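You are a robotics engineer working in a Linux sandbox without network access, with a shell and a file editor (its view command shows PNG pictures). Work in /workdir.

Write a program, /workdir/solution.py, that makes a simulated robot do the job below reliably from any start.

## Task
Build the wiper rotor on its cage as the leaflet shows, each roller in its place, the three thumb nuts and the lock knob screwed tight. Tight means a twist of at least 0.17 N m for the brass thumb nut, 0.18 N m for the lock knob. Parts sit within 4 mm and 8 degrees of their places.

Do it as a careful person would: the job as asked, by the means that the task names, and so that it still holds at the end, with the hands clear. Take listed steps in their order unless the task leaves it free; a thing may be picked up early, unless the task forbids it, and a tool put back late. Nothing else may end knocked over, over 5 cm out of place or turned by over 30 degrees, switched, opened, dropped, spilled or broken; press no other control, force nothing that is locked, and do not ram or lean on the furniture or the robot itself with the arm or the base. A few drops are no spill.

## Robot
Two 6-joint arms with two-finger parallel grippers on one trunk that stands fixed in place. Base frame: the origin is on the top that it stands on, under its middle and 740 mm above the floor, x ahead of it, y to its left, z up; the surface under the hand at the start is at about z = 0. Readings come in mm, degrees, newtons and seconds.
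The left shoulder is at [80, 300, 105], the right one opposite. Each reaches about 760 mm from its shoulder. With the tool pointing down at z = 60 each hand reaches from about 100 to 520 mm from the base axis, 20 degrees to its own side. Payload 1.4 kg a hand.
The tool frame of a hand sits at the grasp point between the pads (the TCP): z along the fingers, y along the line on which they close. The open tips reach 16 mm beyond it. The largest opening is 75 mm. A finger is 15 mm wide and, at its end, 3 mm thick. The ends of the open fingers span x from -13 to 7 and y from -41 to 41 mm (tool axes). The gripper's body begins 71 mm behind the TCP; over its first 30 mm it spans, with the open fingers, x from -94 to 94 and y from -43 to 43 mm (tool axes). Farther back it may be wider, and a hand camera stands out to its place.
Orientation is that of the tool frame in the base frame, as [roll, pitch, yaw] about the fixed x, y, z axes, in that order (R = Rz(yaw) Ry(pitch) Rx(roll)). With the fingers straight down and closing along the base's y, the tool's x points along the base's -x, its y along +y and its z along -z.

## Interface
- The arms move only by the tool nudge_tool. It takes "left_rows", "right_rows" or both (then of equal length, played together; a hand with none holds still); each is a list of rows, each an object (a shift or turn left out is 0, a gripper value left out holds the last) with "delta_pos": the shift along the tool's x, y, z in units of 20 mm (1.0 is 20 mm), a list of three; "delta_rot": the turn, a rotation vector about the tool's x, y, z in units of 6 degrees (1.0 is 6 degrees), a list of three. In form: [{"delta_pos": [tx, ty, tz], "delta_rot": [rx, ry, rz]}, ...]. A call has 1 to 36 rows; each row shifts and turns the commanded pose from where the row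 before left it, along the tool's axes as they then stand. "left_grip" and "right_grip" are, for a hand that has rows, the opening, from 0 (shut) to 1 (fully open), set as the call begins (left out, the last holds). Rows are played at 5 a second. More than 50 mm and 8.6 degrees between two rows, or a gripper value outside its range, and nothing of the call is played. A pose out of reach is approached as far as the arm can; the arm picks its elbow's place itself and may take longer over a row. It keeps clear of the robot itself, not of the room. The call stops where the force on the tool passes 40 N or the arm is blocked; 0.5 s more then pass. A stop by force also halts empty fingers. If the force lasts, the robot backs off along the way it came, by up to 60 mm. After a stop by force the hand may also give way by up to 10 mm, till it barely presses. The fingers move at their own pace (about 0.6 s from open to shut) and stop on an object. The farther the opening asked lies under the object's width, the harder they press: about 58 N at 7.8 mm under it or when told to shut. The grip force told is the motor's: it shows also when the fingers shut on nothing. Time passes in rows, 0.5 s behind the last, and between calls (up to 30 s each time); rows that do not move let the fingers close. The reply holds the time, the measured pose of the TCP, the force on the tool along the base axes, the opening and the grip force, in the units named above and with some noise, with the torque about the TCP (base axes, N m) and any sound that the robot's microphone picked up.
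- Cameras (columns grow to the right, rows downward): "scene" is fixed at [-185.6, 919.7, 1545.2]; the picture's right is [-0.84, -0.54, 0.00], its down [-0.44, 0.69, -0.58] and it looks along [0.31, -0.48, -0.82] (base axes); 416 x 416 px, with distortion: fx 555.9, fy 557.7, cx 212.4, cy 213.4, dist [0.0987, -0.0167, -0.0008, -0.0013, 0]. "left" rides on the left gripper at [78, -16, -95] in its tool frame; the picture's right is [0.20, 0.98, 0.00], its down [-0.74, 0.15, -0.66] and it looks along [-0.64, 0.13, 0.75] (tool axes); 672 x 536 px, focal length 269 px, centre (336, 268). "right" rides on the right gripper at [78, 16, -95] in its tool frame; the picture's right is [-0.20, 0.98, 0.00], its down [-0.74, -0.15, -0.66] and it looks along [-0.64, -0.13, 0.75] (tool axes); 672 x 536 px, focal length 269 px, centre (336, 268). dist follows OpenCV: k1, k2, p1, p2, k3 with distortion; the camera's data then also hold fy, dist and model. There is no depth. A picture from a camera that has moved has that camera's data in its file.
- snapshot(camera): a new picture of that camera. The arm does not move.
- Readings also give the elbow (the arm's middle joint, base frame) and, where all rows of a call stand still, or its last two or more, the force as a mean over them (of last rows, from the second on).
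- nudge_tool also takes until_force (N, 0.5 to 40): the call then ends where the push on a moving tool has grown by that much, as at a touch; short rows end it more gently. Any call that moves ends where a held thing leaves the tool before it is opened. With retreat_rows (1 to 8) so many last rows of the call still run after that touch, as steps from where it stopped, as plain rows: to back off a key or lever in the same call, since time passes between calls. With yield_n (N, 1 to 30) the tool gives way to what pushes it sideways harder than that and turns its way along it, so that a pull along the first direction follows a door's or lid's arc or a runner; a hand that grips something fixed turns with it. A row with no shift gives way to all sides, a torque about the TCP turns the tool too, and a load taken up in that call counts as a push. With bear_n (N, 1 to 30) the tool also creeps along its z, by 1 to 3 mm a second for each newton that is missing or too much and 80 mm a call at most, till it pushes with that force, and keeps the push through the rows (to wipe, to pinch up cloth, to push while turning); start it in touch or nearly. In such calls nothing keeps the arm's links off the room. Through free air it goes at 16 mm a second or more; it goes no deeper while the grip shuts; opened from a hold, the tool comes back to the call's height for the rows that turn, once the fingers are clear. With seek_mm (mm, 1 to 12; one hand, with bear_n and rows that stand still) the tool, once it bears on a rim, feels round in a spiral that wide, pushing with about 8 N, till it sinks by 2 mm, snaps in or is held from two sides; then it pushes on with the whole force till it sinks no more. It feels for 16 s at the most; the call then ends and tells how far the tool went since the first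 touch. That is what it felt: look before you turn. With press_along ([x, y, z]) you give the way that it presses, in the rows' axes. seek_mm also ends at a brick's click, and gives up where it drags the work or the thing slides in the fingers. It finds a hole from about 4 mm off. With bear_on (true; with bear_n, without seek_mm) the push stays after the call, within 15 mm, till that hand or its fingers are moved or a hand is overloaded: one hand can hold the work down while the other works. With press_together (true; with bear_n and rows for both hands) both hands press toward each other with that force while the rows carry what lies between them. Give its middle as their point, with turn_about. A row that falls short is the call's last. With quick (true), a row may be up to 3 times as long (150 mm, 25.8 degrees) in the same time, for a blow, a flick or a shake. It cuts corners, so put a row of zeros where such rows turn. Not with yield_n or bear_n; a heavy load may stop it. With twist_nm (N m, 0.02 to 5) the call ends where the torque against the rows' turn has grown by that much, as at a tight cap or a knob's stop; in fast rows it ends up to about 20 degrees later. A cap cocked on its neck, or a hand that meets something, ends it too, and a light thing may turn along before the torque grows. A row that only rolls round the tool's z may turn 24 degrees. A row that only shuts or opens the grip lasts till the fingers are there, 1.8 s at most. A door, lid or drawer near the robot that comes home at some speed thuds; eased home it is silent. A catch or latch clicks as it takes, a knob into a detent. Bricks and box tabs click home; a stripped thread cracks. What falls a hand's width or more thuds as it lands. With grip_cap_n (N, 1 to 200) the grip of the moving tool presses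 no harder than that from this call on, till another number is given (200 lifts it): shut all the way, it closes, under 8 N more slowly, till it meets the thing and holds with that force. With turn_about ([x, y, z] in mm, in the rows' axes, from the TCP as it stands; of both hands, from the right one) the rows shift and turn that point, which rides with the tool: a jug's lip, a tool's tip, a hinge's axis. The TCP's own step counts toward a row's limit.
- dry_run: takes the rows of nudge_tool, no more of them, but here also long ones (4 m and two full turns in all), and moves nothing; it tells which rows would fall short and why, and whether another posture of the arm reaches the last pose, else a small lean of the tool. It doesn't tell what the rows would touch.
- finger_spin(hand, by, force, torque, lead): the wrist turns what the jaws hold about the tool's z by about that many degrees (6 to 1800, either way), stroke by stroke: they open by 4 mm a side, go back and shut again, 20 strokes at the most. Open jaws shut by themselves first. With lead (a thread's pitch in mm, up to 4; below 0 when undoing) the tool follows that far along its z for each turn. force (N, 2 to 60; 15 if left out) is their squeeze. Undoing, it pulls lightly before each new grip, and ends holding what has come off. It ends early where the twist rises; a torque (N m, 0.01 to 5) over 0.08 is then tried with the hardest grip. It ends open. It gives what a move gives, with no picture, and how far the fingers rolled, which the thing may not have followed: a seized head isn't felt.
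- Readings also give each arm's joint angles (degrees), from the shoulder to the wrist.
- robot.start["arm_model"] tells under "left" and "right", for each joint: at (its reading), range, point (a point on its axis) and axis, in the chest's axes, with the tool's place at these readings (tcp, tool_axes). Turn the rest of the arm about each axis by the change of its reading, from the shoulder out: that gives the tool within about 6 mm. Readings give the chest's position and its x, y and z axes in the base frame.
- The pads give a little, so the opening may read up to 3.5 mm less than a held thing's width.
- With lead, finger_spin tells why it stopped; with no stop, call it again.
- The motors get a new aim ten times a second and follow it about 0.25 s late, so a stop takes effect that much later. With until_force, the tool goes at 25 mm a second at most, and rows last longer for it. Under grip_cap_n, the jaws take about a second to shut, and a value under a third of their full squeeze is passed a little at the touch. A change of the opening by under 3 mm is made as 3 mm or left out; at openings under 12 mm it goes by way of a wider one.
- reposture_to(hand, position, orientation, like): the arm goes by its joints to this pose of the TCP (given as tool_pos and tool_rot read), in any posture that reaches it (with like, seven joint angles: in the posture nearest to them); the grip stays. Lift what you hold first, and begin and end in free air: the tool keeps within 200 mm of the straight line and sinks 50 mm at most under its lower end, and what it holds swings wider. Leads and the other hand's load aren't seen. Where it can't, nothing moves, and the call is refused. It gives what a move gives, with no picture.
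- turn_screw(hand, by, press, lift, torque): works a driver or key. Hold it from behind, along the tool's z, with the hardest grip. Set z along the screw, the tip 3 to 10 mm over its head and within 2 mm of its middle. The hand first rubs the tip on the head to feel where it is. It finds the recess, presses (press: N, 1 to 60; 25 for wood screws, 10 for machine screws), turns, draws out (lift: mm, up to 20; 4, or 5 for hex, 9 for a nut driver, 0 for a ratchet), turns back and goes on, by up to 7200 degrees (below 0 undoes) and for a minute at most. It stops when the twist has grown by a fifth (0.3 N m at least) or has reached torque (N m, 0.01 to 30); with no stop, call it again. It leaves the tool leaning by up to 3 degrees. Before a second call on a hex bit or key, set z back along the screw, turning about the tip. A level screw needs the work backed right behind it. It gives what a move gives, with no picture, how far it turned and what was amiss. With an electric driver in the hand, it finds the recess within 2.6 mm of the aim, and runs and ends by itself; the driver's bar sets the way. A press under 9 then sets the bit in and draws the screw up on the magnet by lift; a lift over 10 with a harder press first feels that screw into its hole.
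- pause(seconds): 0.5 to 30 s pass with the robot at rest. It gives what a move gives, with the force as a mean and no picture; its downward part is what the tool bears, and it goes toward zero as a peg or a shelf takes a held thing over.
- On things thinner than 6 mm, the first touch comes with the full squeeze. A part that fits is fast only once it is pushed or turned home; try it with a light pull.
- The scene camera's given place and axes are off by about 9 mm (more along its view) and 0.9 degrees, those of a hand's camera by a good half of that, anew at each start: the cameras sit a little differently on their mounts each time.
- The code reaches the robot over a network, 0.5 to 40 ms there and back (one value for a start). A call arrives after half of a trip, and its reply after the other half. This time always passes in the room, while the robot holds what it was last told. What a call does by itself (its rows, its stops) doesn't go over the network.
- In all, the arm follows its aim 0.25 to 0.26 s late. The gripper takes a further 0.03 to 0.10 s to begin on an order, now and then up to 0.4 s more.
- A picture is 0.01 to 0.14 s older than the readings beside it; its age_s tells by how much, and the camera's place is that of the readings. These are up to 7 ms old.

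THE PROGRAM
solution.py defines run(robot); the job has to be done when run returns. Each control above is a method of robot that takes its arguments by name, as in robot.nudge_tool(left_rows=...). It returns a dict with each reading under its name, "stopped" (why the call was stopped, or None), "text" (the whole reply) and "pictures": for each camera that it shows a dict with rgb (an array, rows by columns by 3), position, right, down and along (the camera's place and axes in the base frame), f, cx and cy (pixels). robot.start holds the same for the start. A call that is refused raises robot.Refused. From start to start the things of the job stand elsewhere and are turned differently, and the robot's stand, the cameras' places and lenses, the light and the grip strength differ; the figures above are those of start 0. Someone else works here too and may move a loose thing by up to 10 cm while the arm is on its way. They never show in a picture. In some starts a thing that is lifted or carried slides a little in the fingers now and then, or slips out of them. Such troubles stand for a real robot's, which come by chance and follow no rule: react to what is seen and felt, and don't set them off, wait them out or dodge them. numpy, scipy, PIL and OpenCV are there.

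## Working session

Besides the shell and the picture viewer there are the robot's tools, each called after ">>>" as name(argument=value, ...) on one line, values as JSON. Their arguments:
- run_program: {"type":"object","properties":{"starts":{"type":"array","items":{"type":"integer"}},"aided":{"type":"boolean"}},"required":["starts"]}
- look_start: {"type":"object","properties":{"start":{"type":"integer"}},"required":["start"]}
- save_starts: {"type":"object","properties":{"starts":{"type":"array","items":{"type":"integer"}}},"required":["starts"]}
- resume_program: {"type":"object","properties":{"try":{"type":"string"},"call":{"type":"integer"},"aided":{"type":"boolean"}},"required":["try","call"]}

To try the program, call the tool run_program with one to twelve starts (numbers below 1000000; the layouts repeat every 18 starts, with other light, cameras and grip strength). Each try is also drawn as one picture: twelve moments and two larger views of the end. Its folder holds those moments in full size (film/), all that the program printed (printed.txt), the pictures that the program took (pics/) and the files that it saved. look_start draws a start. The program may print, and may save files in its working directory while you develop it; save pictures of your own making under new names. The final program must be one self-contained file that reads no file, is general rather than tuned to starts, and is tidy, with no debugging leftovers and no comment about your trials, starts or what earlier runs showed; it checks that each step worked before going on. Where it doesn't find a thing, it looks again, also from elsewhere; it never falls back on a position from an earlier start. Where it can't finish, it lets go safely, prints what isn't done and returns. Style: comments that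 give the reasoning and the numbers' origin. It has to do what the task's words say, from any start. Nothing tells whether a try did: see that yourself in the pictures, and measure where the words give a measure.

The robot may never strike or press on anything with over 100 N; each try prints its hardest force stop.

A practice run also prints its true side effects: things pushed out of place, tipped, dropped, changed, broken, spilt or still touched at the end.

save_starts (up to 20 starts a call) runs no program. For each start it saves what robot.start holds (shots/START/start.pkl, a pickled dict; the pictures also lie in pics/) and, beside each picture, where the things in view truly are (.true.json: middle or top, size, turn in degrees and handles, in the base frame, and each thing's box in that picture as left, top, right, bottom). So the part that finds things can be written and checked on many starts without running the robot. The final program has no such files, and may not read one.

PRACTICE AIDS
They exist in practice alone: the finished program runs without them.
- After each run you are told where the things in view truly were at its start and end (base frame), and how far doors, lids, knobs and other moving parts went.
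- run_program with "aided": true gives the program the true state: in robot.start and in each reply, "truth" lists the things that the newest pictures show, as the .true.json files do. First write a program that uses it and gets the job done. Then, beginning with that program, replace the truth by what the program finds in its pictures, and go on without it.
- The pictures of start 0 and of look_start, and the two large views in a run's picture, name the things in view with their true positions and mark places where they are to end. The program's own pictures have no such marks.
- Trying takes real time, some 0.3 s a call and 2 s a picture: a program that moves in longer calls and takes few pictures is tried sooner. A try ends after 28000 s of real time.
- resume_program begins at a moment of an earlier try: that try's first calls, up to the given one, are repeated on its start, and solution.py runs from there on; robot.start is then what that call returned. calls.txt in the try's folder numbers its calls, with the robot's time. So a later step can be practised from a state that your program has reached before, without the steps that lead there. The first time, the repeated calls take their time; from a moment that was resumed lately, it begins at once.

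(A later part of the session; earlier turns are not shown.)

```bash
cd /workdir; cat > solution.py <<'EOF'
import numpy as np, pickle
from scipy.spatial.transform import Rotation as Rot

def pose(r, h):
    return np.array(r[h+'_tool_pos'], float), Rot.from_euler('xyz', r[h+'_tool_rot'], degrees=True).as_matrix()

def rows_to(p0, R0, p1, R1, step=30, rstep=6):
    rv = Rot.from_matrix(R0.T @ R1).as_rotvec(degrees=True)
    n = int(max(1, np.ceil(np.linalg.norm(p1-p0)/step), np.ceil(np.linalg.norm(rv)/rstep)))
    rows=[]; R=R0
    for i in range(n):
        rows.append({'delta_pos': list(R.T@(p1-p0)/n/20), 'delta_rot': list(rv/n/6)})
        R = R @ Rot.from_rotvec(rv/n, degrees=True).as_matrix()
    return rows

def down(yaw=0, pitch=0):
    return Rot.from_euler('z', yaw, degrees=True).as_matrix() @ Rot.from_euler('y', -pitch, degrees=True).as_matrix() @ np.diag([-1,1,-1.])

def run(robot):
    r = robot.start
    print([a for a in dir(robot) if not a.startswith('_')])
    print(r.keys())
    cmd = {h: pose(r,h) for h in ('left','right')}
    def go(h,p,R,**k):
        p=np.array(p,float)
        rows = rows_to(*cmd[h], p, R)
        r = robot.nudge_tool(**{h+'_rows':rows}, **k)
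        cmd[h]=(p,R)
        pm,Rm=pose(r,h)
        print('t',r['t'],'n',len(rows),'want',p,'err',np.round(pm-p,1),np.round(Rot.from_matrix(Rm@R.T).as_rotvec(degrees=True),1),r['stopped'],list(r['pictures'].keys()), r[h+'_joint angles'], r[h+'_contact_force'])
        return r
    r=go('left',[380,300,220],down(0,0))
    print(r['text'])
    r=robot.snapshot(camera='left'); print(r['text'], r.keys())
    for p,pt in (([400,300,230],15),([480,400,200],15),([480,280,200],15),([480,160,200],15),([520,420,230],15),([520,330,230],15),([520,240,230],15),([520,150,230],15),([480,400,130],15),([480,280,130],15),([480,160,130],15)):
        r=go('left',p,down(0,pt))
        r=robot.snapshot(camera='left')
    r=go('left',[400,300,230],down(0,0))
    r=robot.pause(seconds=1); print(r['text'])
    for i in range(3):
        r=robot.nudge_tool(left_rows=[{}]); print(r['left_tool_pos'],r['left_tool_rot'],r['t'])
EOF
```

```text
(no output)
```

>>> run_program(starts=[0], aided=true)

```text
start 0: the program ran to its end; ended at 22 s after 29 calls; force stops 0; side effects: none; picture: runs/002_start0/film.png
truly, at the start (base frame, mm): long roller middle [256.0, 218.0, 21.0], turned 140.0 degrees; short roller middle [345.0, 316.0, 11.0], turned 153.0 degrees; medium roller middle [330.0, 409.0, 16.0], turned 103.0 degrees; short roller middle [213.0, -44.0, 11.0], turned 20.0 degrees; long roller middle [301.0, 263.0, 21.0], turned -12.0 degrees; medium roller middle [132.0, 189.0, 16.0], turned 154.0 degrees; guide ring middle [394.0, -294.0, 15.0], turned -66.0 degrees; medium roller middle [231.0, 34.0, 16.0], turned 15.0 degrees; short roller middle [461.0, 159.0, 11.0], turned 16.0 degrees; medium roller middle [264.0, -26.0, 16.0], turned -12.0 degrees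; short roller middle [461.0, 39.0, 11.0], turned 15.0 degrees; long roller middle [400.0, 37.0, 21.0], turned -132.0 degrees; drive spider middle [312.0, -516.0, 37.0], turned 174.0 degrees; spreader disc middle [163.0, -189.0, 7.0], turned -171.0 degrees; hex coupling middle [492.0, -68.0, 10.0], turned 35.0 degrees; brass thumb nut middle [578.0, -365.0, 7.0], turned 165.0 degrees
truly, at the end (base frame, mm): long roller middle [256.0, 218.0, 21.0], turned 140.0 degrees; short roller middle [345.0, 316.0, 11.0], turned 153.0 degrees; medium roller middle [330.0, 409.0, 16.0], turned 103.0 degrees; short roller middle [213.0, -44.0, 11.0], turned 20.0 degrees; long roller middle [301.0, 263.0, 21.0], turned -12.0 degrees; medium roller middle [132.0, 189.0, 16.0], turned 154.0 degrees; guide ring middle [394.0, -294.0, 15.0], turned -66.0 degrees; medium roller middle [231.0, 34.0, 16.0], turned 15.0 degrees; short roller middle [461.0, 159.0, 11.0], turned 16.0 degrees; medium roller middle [264.0, -26.0, 16.0], turned -12.0 degrees; short roller middle [461.0, 39.0, 11.0], turned 15.0 degrees; long roller middle [400.0, 37.0, 21.0], turned -132.0 degrees; drive spider middle [312.0, -516.0, 37.0], turned 174.0 degrees; spreader disc middle [163.0, -189.0, 7.0], turned -171.0 degrees; hex coupling middle [492.0, -68.0, 10.0], turned 35.0 degrees; brass thumb nut middle [578.0, -365.0, 7.0], turned 165.0 degrees
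, 78.9, 72.6, 89.8, 0.3] [0.1, 0.8, 0.7]
t 3.6 n 5 want [480. 400. 200.] err [  8.5  -1.8 -67.8] [-0.   0.7  0.2] None [] [-12.9, 36.8, 0.0, 53.4, 75.9, 86.9, -12.3] [-3.0, 0.1, -2.0]
t 4.9 n 4 want [480. 280. 200.] err [ 10.5  -0.7 -71.1] [-0.4  1.2 -0.1] None [] [2.6, 34.5, 0.0, 57.9, 73.9, 90.2, 2.5] [-0.1, -0.2, -1.0]
t 6.2 n 4 want [480. 160. 200.] err [  9.2  -1.5 -66.3] [-0.5  0.6 -0.1] None [] [18.0, 41.2, 0.0, 45.5, 79.5, 94.0, 17.5] [-2.1, 0.3, -0.5]
t 8.1 n 9 want [520. 420. 230.] err [ -4.1 -78.8 -76.5] [0.2 0.1 0.4] None [] [-5.1, 46.6, 0.0, 31.2, 87.4, 88.9, -4.6] [-0.9, 0.4, 0.3]
t 9.2 n 3 want [520. 330. 230.] err [ -3.6 -78.5 -75.2] [-0.3 -0.2 -0.1] None [] [6.0, 46.9, 0.0, 30.3, 87.7, 91.3, 5.8] [-0.4, 0.9, 0.5]
t 10.1 n 3 want [520. 240. 230.] err [ -5.3 -18.3 -78.8] [-0.5 -0.1 -0.3] None [] [9.6, 47.7, 0.0, 29.6, 87.7, 92.0, 9.1] [0.5, 0.2, 0.9]
t 10.9 n 3 want [520. 150. 230.] err [ -7.1  52.  -78.6] [-0.5 -0.3 -0.2] None [] [12.1, 48.8, 0.0, 27.7, 88.5, 92.6, 11.6] [-3.9, 0.7, -0.7]
t 13.4 n 10 want [480. 400. 130.] err [ -7.1  51.6 -79.2] [-0.1 -0.6  0.2] None [] [-20.3, 34.1, 0.0, 76.3, 54.9, 84.6, -19.4] [-0.2, -0.6, 0.4]
t 14.7 n 4 want [480. 280. 130.] err [ -7.   51.2 -83.2] [-0.5 -0.1 -0.2] None [] [-4.5, 28.7, 0.0, 85.7, 50.7, 88.3, -4.5] [2.7, 0.6, 0.4]
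t 16.0 n 4 want [480. 160. 130.] err [ -6.9  52.2 -79. ] [-0.6 -0.8 -0.1] None [] [11.9, 29.6, 0.0, 83.4, 51.4, 92.7, 11.5] [-1.4, -0.5, -0.8]
t 17.9 n 7 want [400. 300. 230.] err [ -7.4  50.7 -81.2] [ 0.  -0.4 -0. ] None [] [-7.7, 24.6, 0.0, 69.0, 86.0, 89.9, -7.7] [-1.6, -0.4, -1.1]
t: 19.4
left_tool_pos: [392.7, 350.7, 148.9]
left_tool_rot: [180.0, 0.5, -179.9]
left_contact_force: [-0.3, -0.7, 0.3]
left_mean force: [-0.81, -0.12, -0.52]
left_ft_torque: [-0.01, 0.02, -0.02]
left_finger_gap: 75.1
left_grip_force: 0.1
left_joint angles: [-7.7, 24.6, 0.0, 69.0, 85.9, 89.9, -7.6]
left_elbow: [188.9, 317.0, 345.0]
right_tool_pos: [399.2, -296.0, 115.9]
right_tool_rot: [179.7, -1.8, -179.9]
right_contact_force: [0.1, -0.4, 0.4]
right_mean force: [-0.02, 0.34, 0.14]
right_ft_torque: [-0.01, 0.01, -0.02]
right_finger_gap: 75.1
right_grip_force: 0.0
right_joint angles: [0.4, 26.8, 0.0, 73.8, 81.2, 89.7, 0.3]
right_elbow: [198.9, -298.9, 341.0]
chest position: [-0.0, -0.0, 105.1]
chest axes: [[1.0, 0.0, 0.0], [0.0, 1.0, 0.0], [0.0, 0.0, 1.0]]
[392.7, 350.7, 148.9] [180.0, 0.5, -179.9] 20.1
[392.7, 350.7, 148.9] [180.0, 0.5, -179.9] 20.8
[392.8, 350.7, 148.9] [180.0, 0.5, -179.9] 21.5
```

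```bash
cd /workdir; ls -R runs/002_start0 | head -80; head -90 runs/002_start0/printed.txt; cat runs/002_start0/calls.txt
```

```text
runs/002_start0:
calls.txt
film
film.png
pics
printed.txt
solution.py

runs/002_start0/film:
00_0s.png
01_0s.png
02_6s.png
03_6s.png
04_6s.png
05_13s.png
06_13s.png
07_19s.png
08_19s.png
09_19s.png
10_22s.png
11_22s.png

runs/002_start0/pics:
000_left.json
000_left.png
000_right.json
000_right.png
000_scene.json
000_scene.png
002_left.json
002_left.png
004_left.json
004_left.png
006_left.json
006_left.png
008_left.json
008_left.png
011_left.json
011_left.png
013_left.json
013_left.png
015_left.json
015_left.png
017_left.json
017_left.png
019_left.json
019_left.png
022_left.json
022_left.png
024_left.json
024_left.png
026_left.json
026_left.png
['Refused', 'start']
dict_keys(['stopped', 'text', 't', 'left_tool_pos', 'left_tool_rot', 'left_contact_force', 'left_ft_torque', 'left_finger_gap', 'left_grip_force', 'left_joint angles', 'left_elbow', 'right_tool_pos', 'right_tool_rot', 'right_contact_force', 'right_ft_torque', 'right_finger_gap', 'right_grip_force', 'right_joint angles', 'right_elbow', 'chest position', 'chest axes', 'truth', 'pictures', 'arm_model'])
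t 0.9 n 4 want [380. 300. 220.] err [ 10.   -2.6 -70.3] [-0.2  1.3  0.1] None [] [0.3, 24.9, 0.0, 68.7, 87.7, 89.8, 0.4] [-0.4, -0.6, -0.9]
t: 0.9
left_tool_pos: [390.0, 297.4, 149.7]
left_tool_rot: [-179.8, -1.3, -179.9]
left_contact_force: [-0.4, -0.6, -0.9]
left_ft_torque: [-0.02, -0.01, 0.01]
left_finger_gap: 75.1
left_grip_force: 0.0
left_joint angles: [0.3, 24.9, 0.0, 68.7, 87.7, 89.8, 0.4]
left_elbow: [191.0, 299.0, 344.0]
left hand out of reach, approached as far as the arm can: row 2 (row 2: joint 4 at its end (1 is at the shoulder); short by 10.0 mm and 0.0 degrees)
right_tool_pos: [399.1, -296.0, 115.9]
right_tool_rot: [179.7, -1.8, -179.9]
right_contact_force: [-0.1, -0.4, -0.6]
right_ft_torque: [0.02, 0.03, -0.02]
right_finger_gap: 75.1
right_grip_force: 0.0
right_joint angles: [0.5, 26.8, 0.0, 73.8, 81.2, 89.7, 0.3]
right_elbow: [198.9, -298.9, 341.0]
left joints allow a turn about the tool's z of: [120.0, -120.0]
chest position: [-0.0, -0.0, 105.1]
chest axes: [[1.0, 0.0, 0.0], [0.0, 1.0, 0.0], [0.0, 0.0, 1.0]]
taken dict_keys(['stopped', 'text', 'taken', 'truth', 'pictures'])
t 2.0 n 3 want [400. 300. 230.] err [ 10.   -2.5 -68.7] [-0.2  1.1 -0. ] None [] [0.3, 14.6, 0.0, 78.9, 72.6, 89.8, 0.3] [0.1, 0.8, 0.7]
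t 3.6 n 5 want [480. 400. 200.] err [  8.5  -1.8 -67.8] [-0.   0.7  0.2] None [] [-12.9, 36.8, 0.0, 53.4, 75.9, 86.9, -12.3] [-3.0, 0.1, -2.0]
t 4.9 n 4 want [480. 280. 200.] err [ 10.5  -0.7 -71.1] [-0.4  1.2 -0.1] None [] [2.6, 34.5, 0.0, 57.9, 73.9, 90.2, 2.5] [-0.1, -0.2, -1.0]
t 6.2 n 4 want [480. 160. 200.] err [  9.2  -1.5 -66.3] [-0.5  0.6 -0.1] None [] [18.0, 41.2, 0.0, 45.5, 79.5, 94.0, 17.5] [-2.1, 0.3, -0.5]
t 8.1 n 9 want [520. 420. 230.] err [ -4.1 -78.8 -76.5] [0.2 0.1 0.4] None [] [-5.1, 46.6, 0.0, 31.2, 87.4, 88.9, -4.6] [-0.9, 0.4, 0.3]
t 9.2 n 3 want [520. 330. 230.] err [ -3.6 -78.5 -75.2] [-0.3 -0.2 -0.1] None [] [6.0, 46.9, 0.0, 30.3, 87.7, 91.3, 5.8] [-0.4, 0.9, 0.5]
t 10.1 n 3 want [520. 240. 230.] err [ -5.3 -18.3 -78.8] [-0.5 -0.1 -0.3] None [] [9.6, 47.7, 0.0, 29.6, 87.7, 92.0, 9.1] [0.5, 0.2, 0.9]
t 10.9 n 3 want [520. 150. 230.] err [ -7.1  52.  -78.6] [-0.5 -0.3 -0.2] None [] [12.1, 48.8, 0.0, 27.7, 88.5, 92.6, 11.6] [-3.9, 0.7, -0.7]
t 13.4 n 10 want [480. 400. 130.] err [ -7.1  51.6 -79.2] [-0.1 -0.6  0.2] None [] [-20.3, 34.1, 0.0, 76.3, 54.9, 84.6, -19.4] [-0.2, -0.6, 0.4]
t 14.7 n 4 want [480. 280. 130.] err [ -7.   51.2 -83.2] [-0.5 -0.1 -0.2] None [] [-4.5, 28.7, 0.0, 85.7, 50.7, 88.3, -4.5] [2.7, 0.6, 0.4]
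t 16.0 n 4 want [480. 160. 130.] err [ -6.9  52.2 -79. ] [-0.6 -0.8 -0.1] None [] [11.9, 29.6, 0.0, 83.4, 51.4, 92.7, 11.5] [-1.4, -0.5, -0.8]
t 17.9 n 7 want [400. 300. 230.] err [ -7.4  50.7 -81.2] [ 0.  -0.4 -0. ] None [] [-7.7, 24.6, 0.0, 69.0, 86.0, 89.9, -7.7] [-1.6, -0.4, -1.1]
t: 19.4
left_tool_pos: [392.7, 350.7, 148.9]
left_tool_rot: [180.0, 0.5, -179.9]
left_contact_force: [-0.3, -0.7, 0.3]
left_mean force: [-0.81, -0.12, -0.52]
left_ft_torque: [-0.01, 0.02, -0.02]
left_finger_gap: 75.1
left_grip_force: 0.1
left_joint angles: [-7.7, 24.6, 0.0, 69.0, 85.9, 89.9, -7.6]
left_elbow: [188.9, 317.0, 345.0]
right_tool_pos: [399.2, -296.0, 115.9]
right_tool_rot: [179.7, -1.8, -179.9]
right_contact_force: [0.1, -0.4, 0.4]
right_mean force: [-0.02, 0.34, 0.14]
right_ft_torque: [-0.01, 0.01, -0.02]
right_finger_gap: 75.1
right_grip_force: 0.0
right_joint angles: [0.4, 26.8, 0.0, 73.8, 81.2, 89.7, 0.3]
right_elbow: [198.9, -298.9, 341.0]
chest position: [-0.0, -0.0, 105.1]
chest axes: [[1.0, 0.0, 0.0], [0.0, 1.0, 0.0], [0.0, 0.0, 1.0]]
[392.7, 350.7, 148.9] [180.0, 0.5, -179.9] 20.1
[392.7, 350.7, 148.9] [180.0, 0.5, -179.9] 20.8
[392.8, 350.7, 148.9] [180.0, 0.5, -179.9] 21.5
1 0.9 s nudge_tool
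2 0.9 s snapshot
3 2.0 s nudge_tool
4 2.0 s snapshot
5 3.6 s nudge_tool
6 3.6 s snapshot
7 4.9 s nudge_tool
8 4.9 s snapshot
9 6.2 s nudge_tool
10 6.2 s snapshot
11 8.1 s nudge_tool
12 8.1 s snapshot
13 9.2 s nudge_tool
14 9.2 s snapshot
15 10.1 s nudge_tool
16 10.1 s snapshot
17 10.9 s nudge_tool
18 10.9 s snapshot
19 13.4 s nudge_tool
20 13.4 s snapshot
21 14.7 s nudge_tool
22 14.7 s snapshot
23 16.0 s nudge_tool
24 16.0 s snapshot
25 17.9 s nudge_tool
26 19.4 s pause
27 20.1 s nudge_tool
28 20.8 s nudge_tool
29 21.5 s nudge_tool
```

```bash
cd /workdir; python3 -c "
import cv2, numpy as np
for n in (4,6,8,11,13,17):
    im=cv2.imread(f'runs/002_start0/pics/{n:03d}_left.png')
    cv2.imwrite(f'v/l{n}.png',cv2.resize(im[::-1,::-1],None,fx=2,fy=2,interpolation=cv2.INTER_CUBIC))
"
```

```text
(no output)
```

View /workdir/v/l13.png

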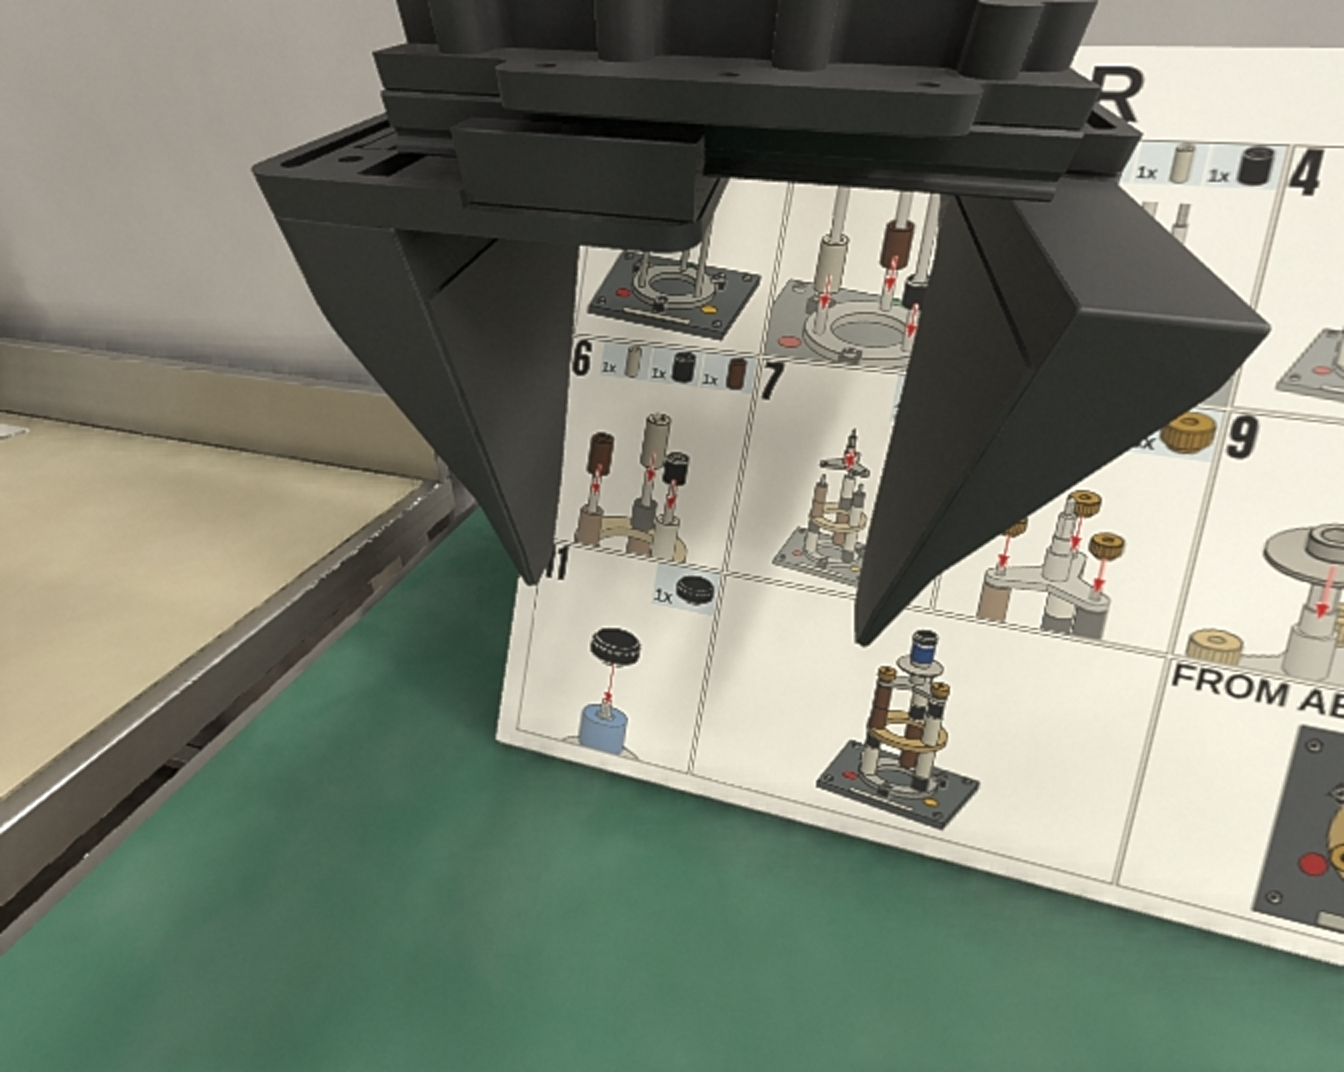

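```bash
cd /workdir; cat > kin.py <<'EOF'
import numpy as np
from scipy.spatial.transform import Rotation as Rot
def rotv(v):
    return Rot.from_rotvec(v).as_matrix()
def down(yaw=0, pitch=0, roll=0):
    return Rot.from_euler('z', yaw, degrees=True).as_matrix() @ Rot.from_euler('y', -pitch, degrees=True).as_matrix() @ Rot.from_euler('z', roll, degrees=True).as_matrix() @ np.diag([-1,1,-1.])
class Kin:
    def __init__(s, start, h):
        m=start['arm_model'][h]; idx=[0,1,3,4,5,6]
        s.q0=np.array(m['at'])[idx]; s.rng=np.array(m['range'])[idx]
        s.pt=np.array(m['point'])[idx]+np.array([0,0,105.]); s.ax=np.array(m['axis'])[idx]
        s.ax/=np.linalg.norm(s.ax,axis=1)[:,None]
        s.p0=np.array(m['tcp'])+np.array([0,0,105.]); s.R0=Rot.from_matrix(np.array(m['tool_axes']).T).as_matrix()
    def fk(s,q,full=False):
        R=np.eye(3); t=np.zeros(3); P=[];A=[]
        for i in range(6):
            P.append(R@s.pt[i]+t); A.append(R@s.ax[i])
            Ri=rotv(s.ax[i]*np.radians(q[i]-s.q0[i]))
            t=t+R@(s.pt[i]-Ri@s.pt[i]); R=R@Ri
        if full: return R@s.p0+t,R@s.R0,np.array(P),np.array(A)
        return R@s.p0+t,R@s.R0
    def ik(s,p,R,q=None):
        q=np.array(s.q0 if q is None else q,float)
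        for it in range(60):
            pc,Rc,P,A=s.fk(q,True)
            e=np.r_[p-pc,200*Rot.from_matrix(R@Rc.T).as_rotvec()]
            if np.linalg.norm(e)<0.02: break
            J=np.vstack([np.cross(A,pc-P).T,200*A.T])
            dq=np.degrees(np.linalg.solve(J.T@J+25*np.eye(6),J.T@e))
            q+=dq*min(1,20/np.abs(dq).max())
        return q,np.linalg.norm(e),min((q-s.rng[:,0]).min(),(s.rng[:,1]-q).min())
if __name__=='__main__':
    import pickle
    np.set_printoptions(precision=1,suppress=True,linewidth=200)
    st=pickle.load(open('shots/0/start.pkl','rb'))
    k=Kin(st,'left')
    for q in ([-7.7, 24.6, 69.0, 86.0, 89.9, -7.7],[11.9, 29.6,  83.4, 51.4, 92.7, 11.5],[12.1, 48.8, 27.7, 88.5, 92.6, 11.6]):
        p,R=k.fk(q); print(p,Rot.from_matrix(R).as_euler('xyz',degrees=True))
    print(k.fk([0,0,90,0,90,0],True))
    for pitch in (0,5,10,15,20,30,45):
        out=[]
        for r in (100,150,200,250,300,350,400,450,500,550,600):
            zs=[z for z in range(0,400,5) if (lambda o:o[1]<1 and o[2]>0)(k.ik(np.array([60+r,300,z]),down(0,pitch)))]
            out.append(f'{r}:{min(zs)}-{max(zs)}' if zs else f'{r}:-')
        print(pitch,' '.join(out))
EOF
time python3 kin.py
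```

```text
[392.4 350.6 149. ] [-180.     0.4  180. ]
[473.2 212.   50.8] [-179.5   15.8 -180. ]
[512.9 201.6 150.9] [-179.5   15.2  179.9]
(array([565.3, 300. , 385. ]), array([[-0.,  0.,  1.],
       [ 0.,  1., -0.],
       [-1.,  0., -0.]]), array([[ 60. , 300. ,  64.1],
       [ 80. , 299.9, 105. ],
       [ 80. , 300. , 369. ],
       [325. , 300. , 429. ],
       [399.1, 299.9, 468.5],
       [434.4, 300. , 429. ]]), array([[ 0.,  0., -1.],
       [ 0.,  1.,  0.],
       [ 0.,  1.,  0.],
       [ 0.,  1.,  0.],
       [ 0., -0.,  1.],
       [-1.,  0.,  0.]]))
0 100:0-145 150:0-165 200:0-175 250:0-175 300:0-165 350:0-145 400:0-110 450:0-50 500:- 550:- 600:-
5 100:0-155 150:0-180 200:0-195 250:0-195 300:0-190 350:0-170 400:0-140 450:0-90 500:- 550:- 600:-
10 100:0-165 150:0-195 200:0-210 250:0-215 300:0-210 350:0-195 400:0-170 450:0-125 500:0-50 550:- 600:-
15 100:0-180 150:0-210 200:0-230 250:0-235 300:0-235 350:0-225 400:0-200 450:0-160 500:0-95 550:- 600:-
20 100:0-190 150:0-225 200:0-250 250:0-255 300:0-255 350:0-250 400:0-225 450:0-190 500:0-135 550:0-30 600:-
30 100:0-225 150:0-265 200:0-290 250:0-300 300:0-305 350:0-300 400:0-280 450:0-250 500:0-205 550:0-130 600:0-15
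45 100:65-290 150:0-330 200:0-360 250:0-370 300:0-375 350:0-370 400:0-355 450:0-330 500:0-290 550:0-240 600:0-170
real	0m29.182s
user	0m29.262s
sys	0m0.048s
```

```bash
cd /workdir; cat > solution.py <<'EOF'
import numpy as np, pickle
from scipy.spatial.transform import Rotation as Rot

def pose(r, h):
    return np.array(r[h+'_tool_pos'], float), Rot.from_euler('xyz', r[h+'_tool_rot'], degrees=True).as_matrix()

def rows_to(p0, R0, p1, R1, step=30, rstep=6):
    rv = Rot.from_matrix(R0.T @ R1).as_rotvec(degrees=True)
    n = int(max(1, np.ceil(np.linalg.norm(p1-p0)/step), np.ceil(np.linalg.norm(rv)/rstep)))
    rows=[]; R=R0
    for i in range(n):
        rows.append({'delta_pos': list(R.T@(p1-p0)/n/20), 'delta_rot': list(rv/n/6)})
        R = R @ Rot.from_rotvec(rv/n, degrees=True).as_matrix()
    return rows

def down(yaw=0, pitch=0):
    return Rot.from_euler('z', yaw, degrees=True).as_matrix() @ Rot.from_euler('y', -pitch, degrees=True).as_matrix() @ np.diag([-1,1,-1.])

def run(robot):
    r = robot.start
    cmd = {h: pose(r,h) for h in ('left','right')}
    def go(h,p,R,**k):
        p=np.array(p,float)
        rows = rows_to(*cmd[h], p, R)
        r = robot.nudge_tool(**{h+'_rows':rows}, **k)
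        cmd[h]=(p,R)
        pm,Rm=pose(r,h)
        print('t',r['t'],'n',len(rows),'want',p,'err',np.round(pm-p,1),np.round(Rot.from_matrix(Rm@R.T).as_rotvec(degrees=True),1),r['stopped'], r[h+'_joint angles'], r[h+'_contact_force'])
        return r
    go('left',[400,300,200],down(0,25))
    for p,pt in (([450,280,330],55),([550,400,300],55),([550,280,300],55),([550,160,300],55),([520,160,220],55),([520,280,220],55),([520,400,220],55)):
        r=go('left',p,down(0,pt))
        r=robot.snapshot(camera='left')
    go('right',[380,-300,230],down(0,25))
    for p,yw,pt in (([330,-220,280],30,30),([300,-180,280],45,30),([330,-200,200],30,45),([330,-200,120],30,60)):
        r=go('right',p,down(yw,pt))
        r=robot.snapshot(camera='right')
EOF
```

```text
(no output)
```

>>> run_program(starts=[0])

```text
start 0: the program ran to its end; ended at 18 s after 24 calls; force stops 0; side effects: none; picture: runs/003_start0/film.png
truly, at the start (base frame, mm): long roller middle [256.0, 218.0, 21.0], turned 140.0 degrees; short roller middle [345.0, 316.0, 11.0], turned 153.0 degrees; medium roller middle [330.0, 409.0, 16.0], turned 103.0 degrees; short roller middle [213.0, -44.0, 11.0], turned 20.0 degrees; long roller middle [301.0, 263.0, 21.0], turned -12.0 degrees; medium roller middle [132.0, 189.0, 16.0], turned 154.0 degrees; guide ring middle [394.0, -294.0, 15.0], turned -66.0 degrees; medium roller middle [231.0, 34.0, 16.0], turned 15.0 degrees; short roller middle [461.0, 159.0, 11.0], turned 16.0 degrees; medium roller middle [264.0, -26.0, 16.0], turned -12.0 degrees; short roller middle [461.0, 39.0, 11.0], turned 15.0 degrees; long roller middle [400.0, 37.0, 21.0], turned -132.0 degrees; drive spider middle [312.0, -516.0, 37.0],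 turned 174.0 degrees; spreader disc middle [163.0, -189.0, 7.0], turned -171.0 degrees; hex coupling middle [492.0, -68.0, 10.0], turned 35.0 degrees; brass thumb nut middle [578.0, -365.0, 7.0], turned 165.0 degrees
truly, at the end (base frame, mm): long roller middle [256.0, 218.0, 21.0], turned 140.0 degrees; short roller middle [345.0, 316.0, 11.0], turned 153.0 degrees; medium roller middle [330.0, 409.0, 16.0], turned 103.0 degrees; short roller middle [213.0, -44.0, 11.0], turned 20.0 degrees; long roller middle [301.0, 263.0, 21.0], turned -12.0 degrees; guide ring middle [394.0, -294.0, 15.0], turned -66.0 degrees; medium roller middle [231.0, 34.0, 16.0], turned 15.0 degrees; short roller middle [461.0, 159.0, 11.0], turned 16.0 degrees; medium roller middle [264.0, -26.0, 16.0], turned -12.0 degrees; short roller middle [461.0, 39.0, 11.0], turned 15.0 degrees; long roller middle [400.0, 37.0, 21.0], turned -132.0 degrees; spreader disc middle [163.0, -189.0, 7.0], turned -171.0 degrees; hex coupling middle [492.0, -68.0, 10.0], turned 35.0 degrees; brass thumb nut middle [578.0, -365.0, 7.0], turned 165.0 degrees; brass thumb nut middle [151.0, -309.0, 7.0], turned 162.0 degrees; brass thumb nut middle [188.0, -98.0, 7.0], turned -1.0 degrees
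t 1.5 n 5 want [400. 300. 200.] err [ 0.9 -0.7 -0.3] [-0.1  0.1  0.3] None [0.1, 3.6, 0.0, 84.6, 66.9, 90.0, 0.3] [0.7, 0.0, 0.9]
t 3.0 n 5 want [450. 280. 330.] err [ 0.6  1.4 -3.7] [0.2 0.8 0. ] None [3.9, -2.6, 0.0, 74.3, 54.1, 93.3, 2.1] [1.0, -0.3, 1.3]
t 4.7 n 6 want [550. 400. 300.] err [ 0.3 -0.6  0. ] [ 0.1 -0.2  0.3] None [-14.6, 20.0, 0.0, 55.0, 50.6, 78.2, -8.4] [-1.5, -0.9, -3.5]
t 6.1 n 4 want [550. 280. 300.] err [ 1.8  0.6 -2.4] [ 0.1  0.4 -0.1] None [2.9, 17.1, 0.0, 59.5, 48.8, 92.2, 1.5] [0.6, 0.7, 0.7]
t 7.4 n 4 want [550. 160. 300.] err [ 0.2 -0.6  1.6] [-0.1 -0.2 -0.2] None [20.3, 24.4, 0.0, 48.0, 54.1, 106.3, 11.8] [-3.2, 0.6, -2.6]
t 8.5 n 3 want [520. 160. 220.] err [ 2.6 -0.1 -1.6] [ 0.2  0.3 -0.2] None [21.7, 10.9, 0.0, 85.8, 30.5, 107.6, 12.7] [2.4, -0.5, 2.7]
t 9.8 n 4 want [520. 280. 220.] err [ 1.2 -1.  -1.7] [-0.   0.5  0.3] None [3.5, 4.5, 0.0, 93.5, 27.5, 93.1, 2.2] [0.5, 0.2, 0.5]
t 11.1 n 4 want [520. 400. 220.] err [-0.4 -0.5 -0.3] [0.  0.  0.3] None [-15.8, 6.9, 0.0, 90.7, 28.4, 77.3, -9.1] [-1.1, -1.2, -1.1]
t 12.7 n 5 want [ 380. -300.  230.] err [-0.5  0.8 -0.3] [ 0.1  0.4 -0.1] None [0.1, 1.5, 0.0, 79.5, 74.4, 90.0, 0.2] [2.0, 0.3, 2.4]
t 14.4 n 6 want [ 330. -220.  280.] err [ 1.  -0.6 -2.5] [-0.2  0.  -0.7] None [14.0, -5.7, 0.0, 75.6, 81.2, 82.6, -13.5] [-0.7, -0.2, -1.9]
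t 15.5 n 3 want [ 300. -180.  280.] err [ 2.8 -0.7  0.1] [ 0.1 -0.3 -0.3] None [22.6, -7.6, 0.0, 76.4, 82.7, 79.3, -19.4] [1.0, -0.6, 0.0]
t 16.8 n 4 want [ 330. -200.  200.] err [-0.7  0.   0.3] [0.1 0.2 0.2] None [16.1, -25.4, 0.0, 115.7, 45.8, 79.9, -10.1] [1.3, 0.3, 1.2]
t 17.9 n 3 want [ 330. -200.  120.] err [ 0.3 -1.   0.9] [-0.3  0.  -0. ] None [13.2, -38.5, 0.0, 149.3, 10.5, 75.6, -8.8] [0.7, 0.5, 0.9]
```

```bash
cd /workdir; ls runs/003_start0/pics/*.png; python3 -c "
import cv2, numpy as np,glob
for f in glob.glob('runs/003_start0/pics/*.png'):
    im=cv2.imread(f)
    cv2.imwrite('v/'+f.split('/')[-1],cv2.resize(im[::-1,::-1],None,fx=2,fy=2,interpolation=cv2.INTER_CUBIC))
"
```

```text
runs/003_start0/pics/000_left.png
runs/003_start0/pics/000_right.png
runs/003_start0/pics/000_scene.png
runs/003_start0/pics/003_left.png
runs/003_start0/pics/005_left.png
runs/003_start0/pics/008_left.png
runs/003_start0/pics/010_left.png
runs/003_start0/pics/012_left.png
runs/003_start0/pics/014_left.png
runs/003_start0/pics/017_left.png
runs/003_start0/pics/020_right.png
runs/003_start0/pics/022_right.png
runs/003_start0/pics/025_right.png
runs/003_start0/pics/027_right.png
```

View /workdir/v/007_left.png

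```text
The path /workdir/v/007_left.png does not exist. Please provide a valid path.
```

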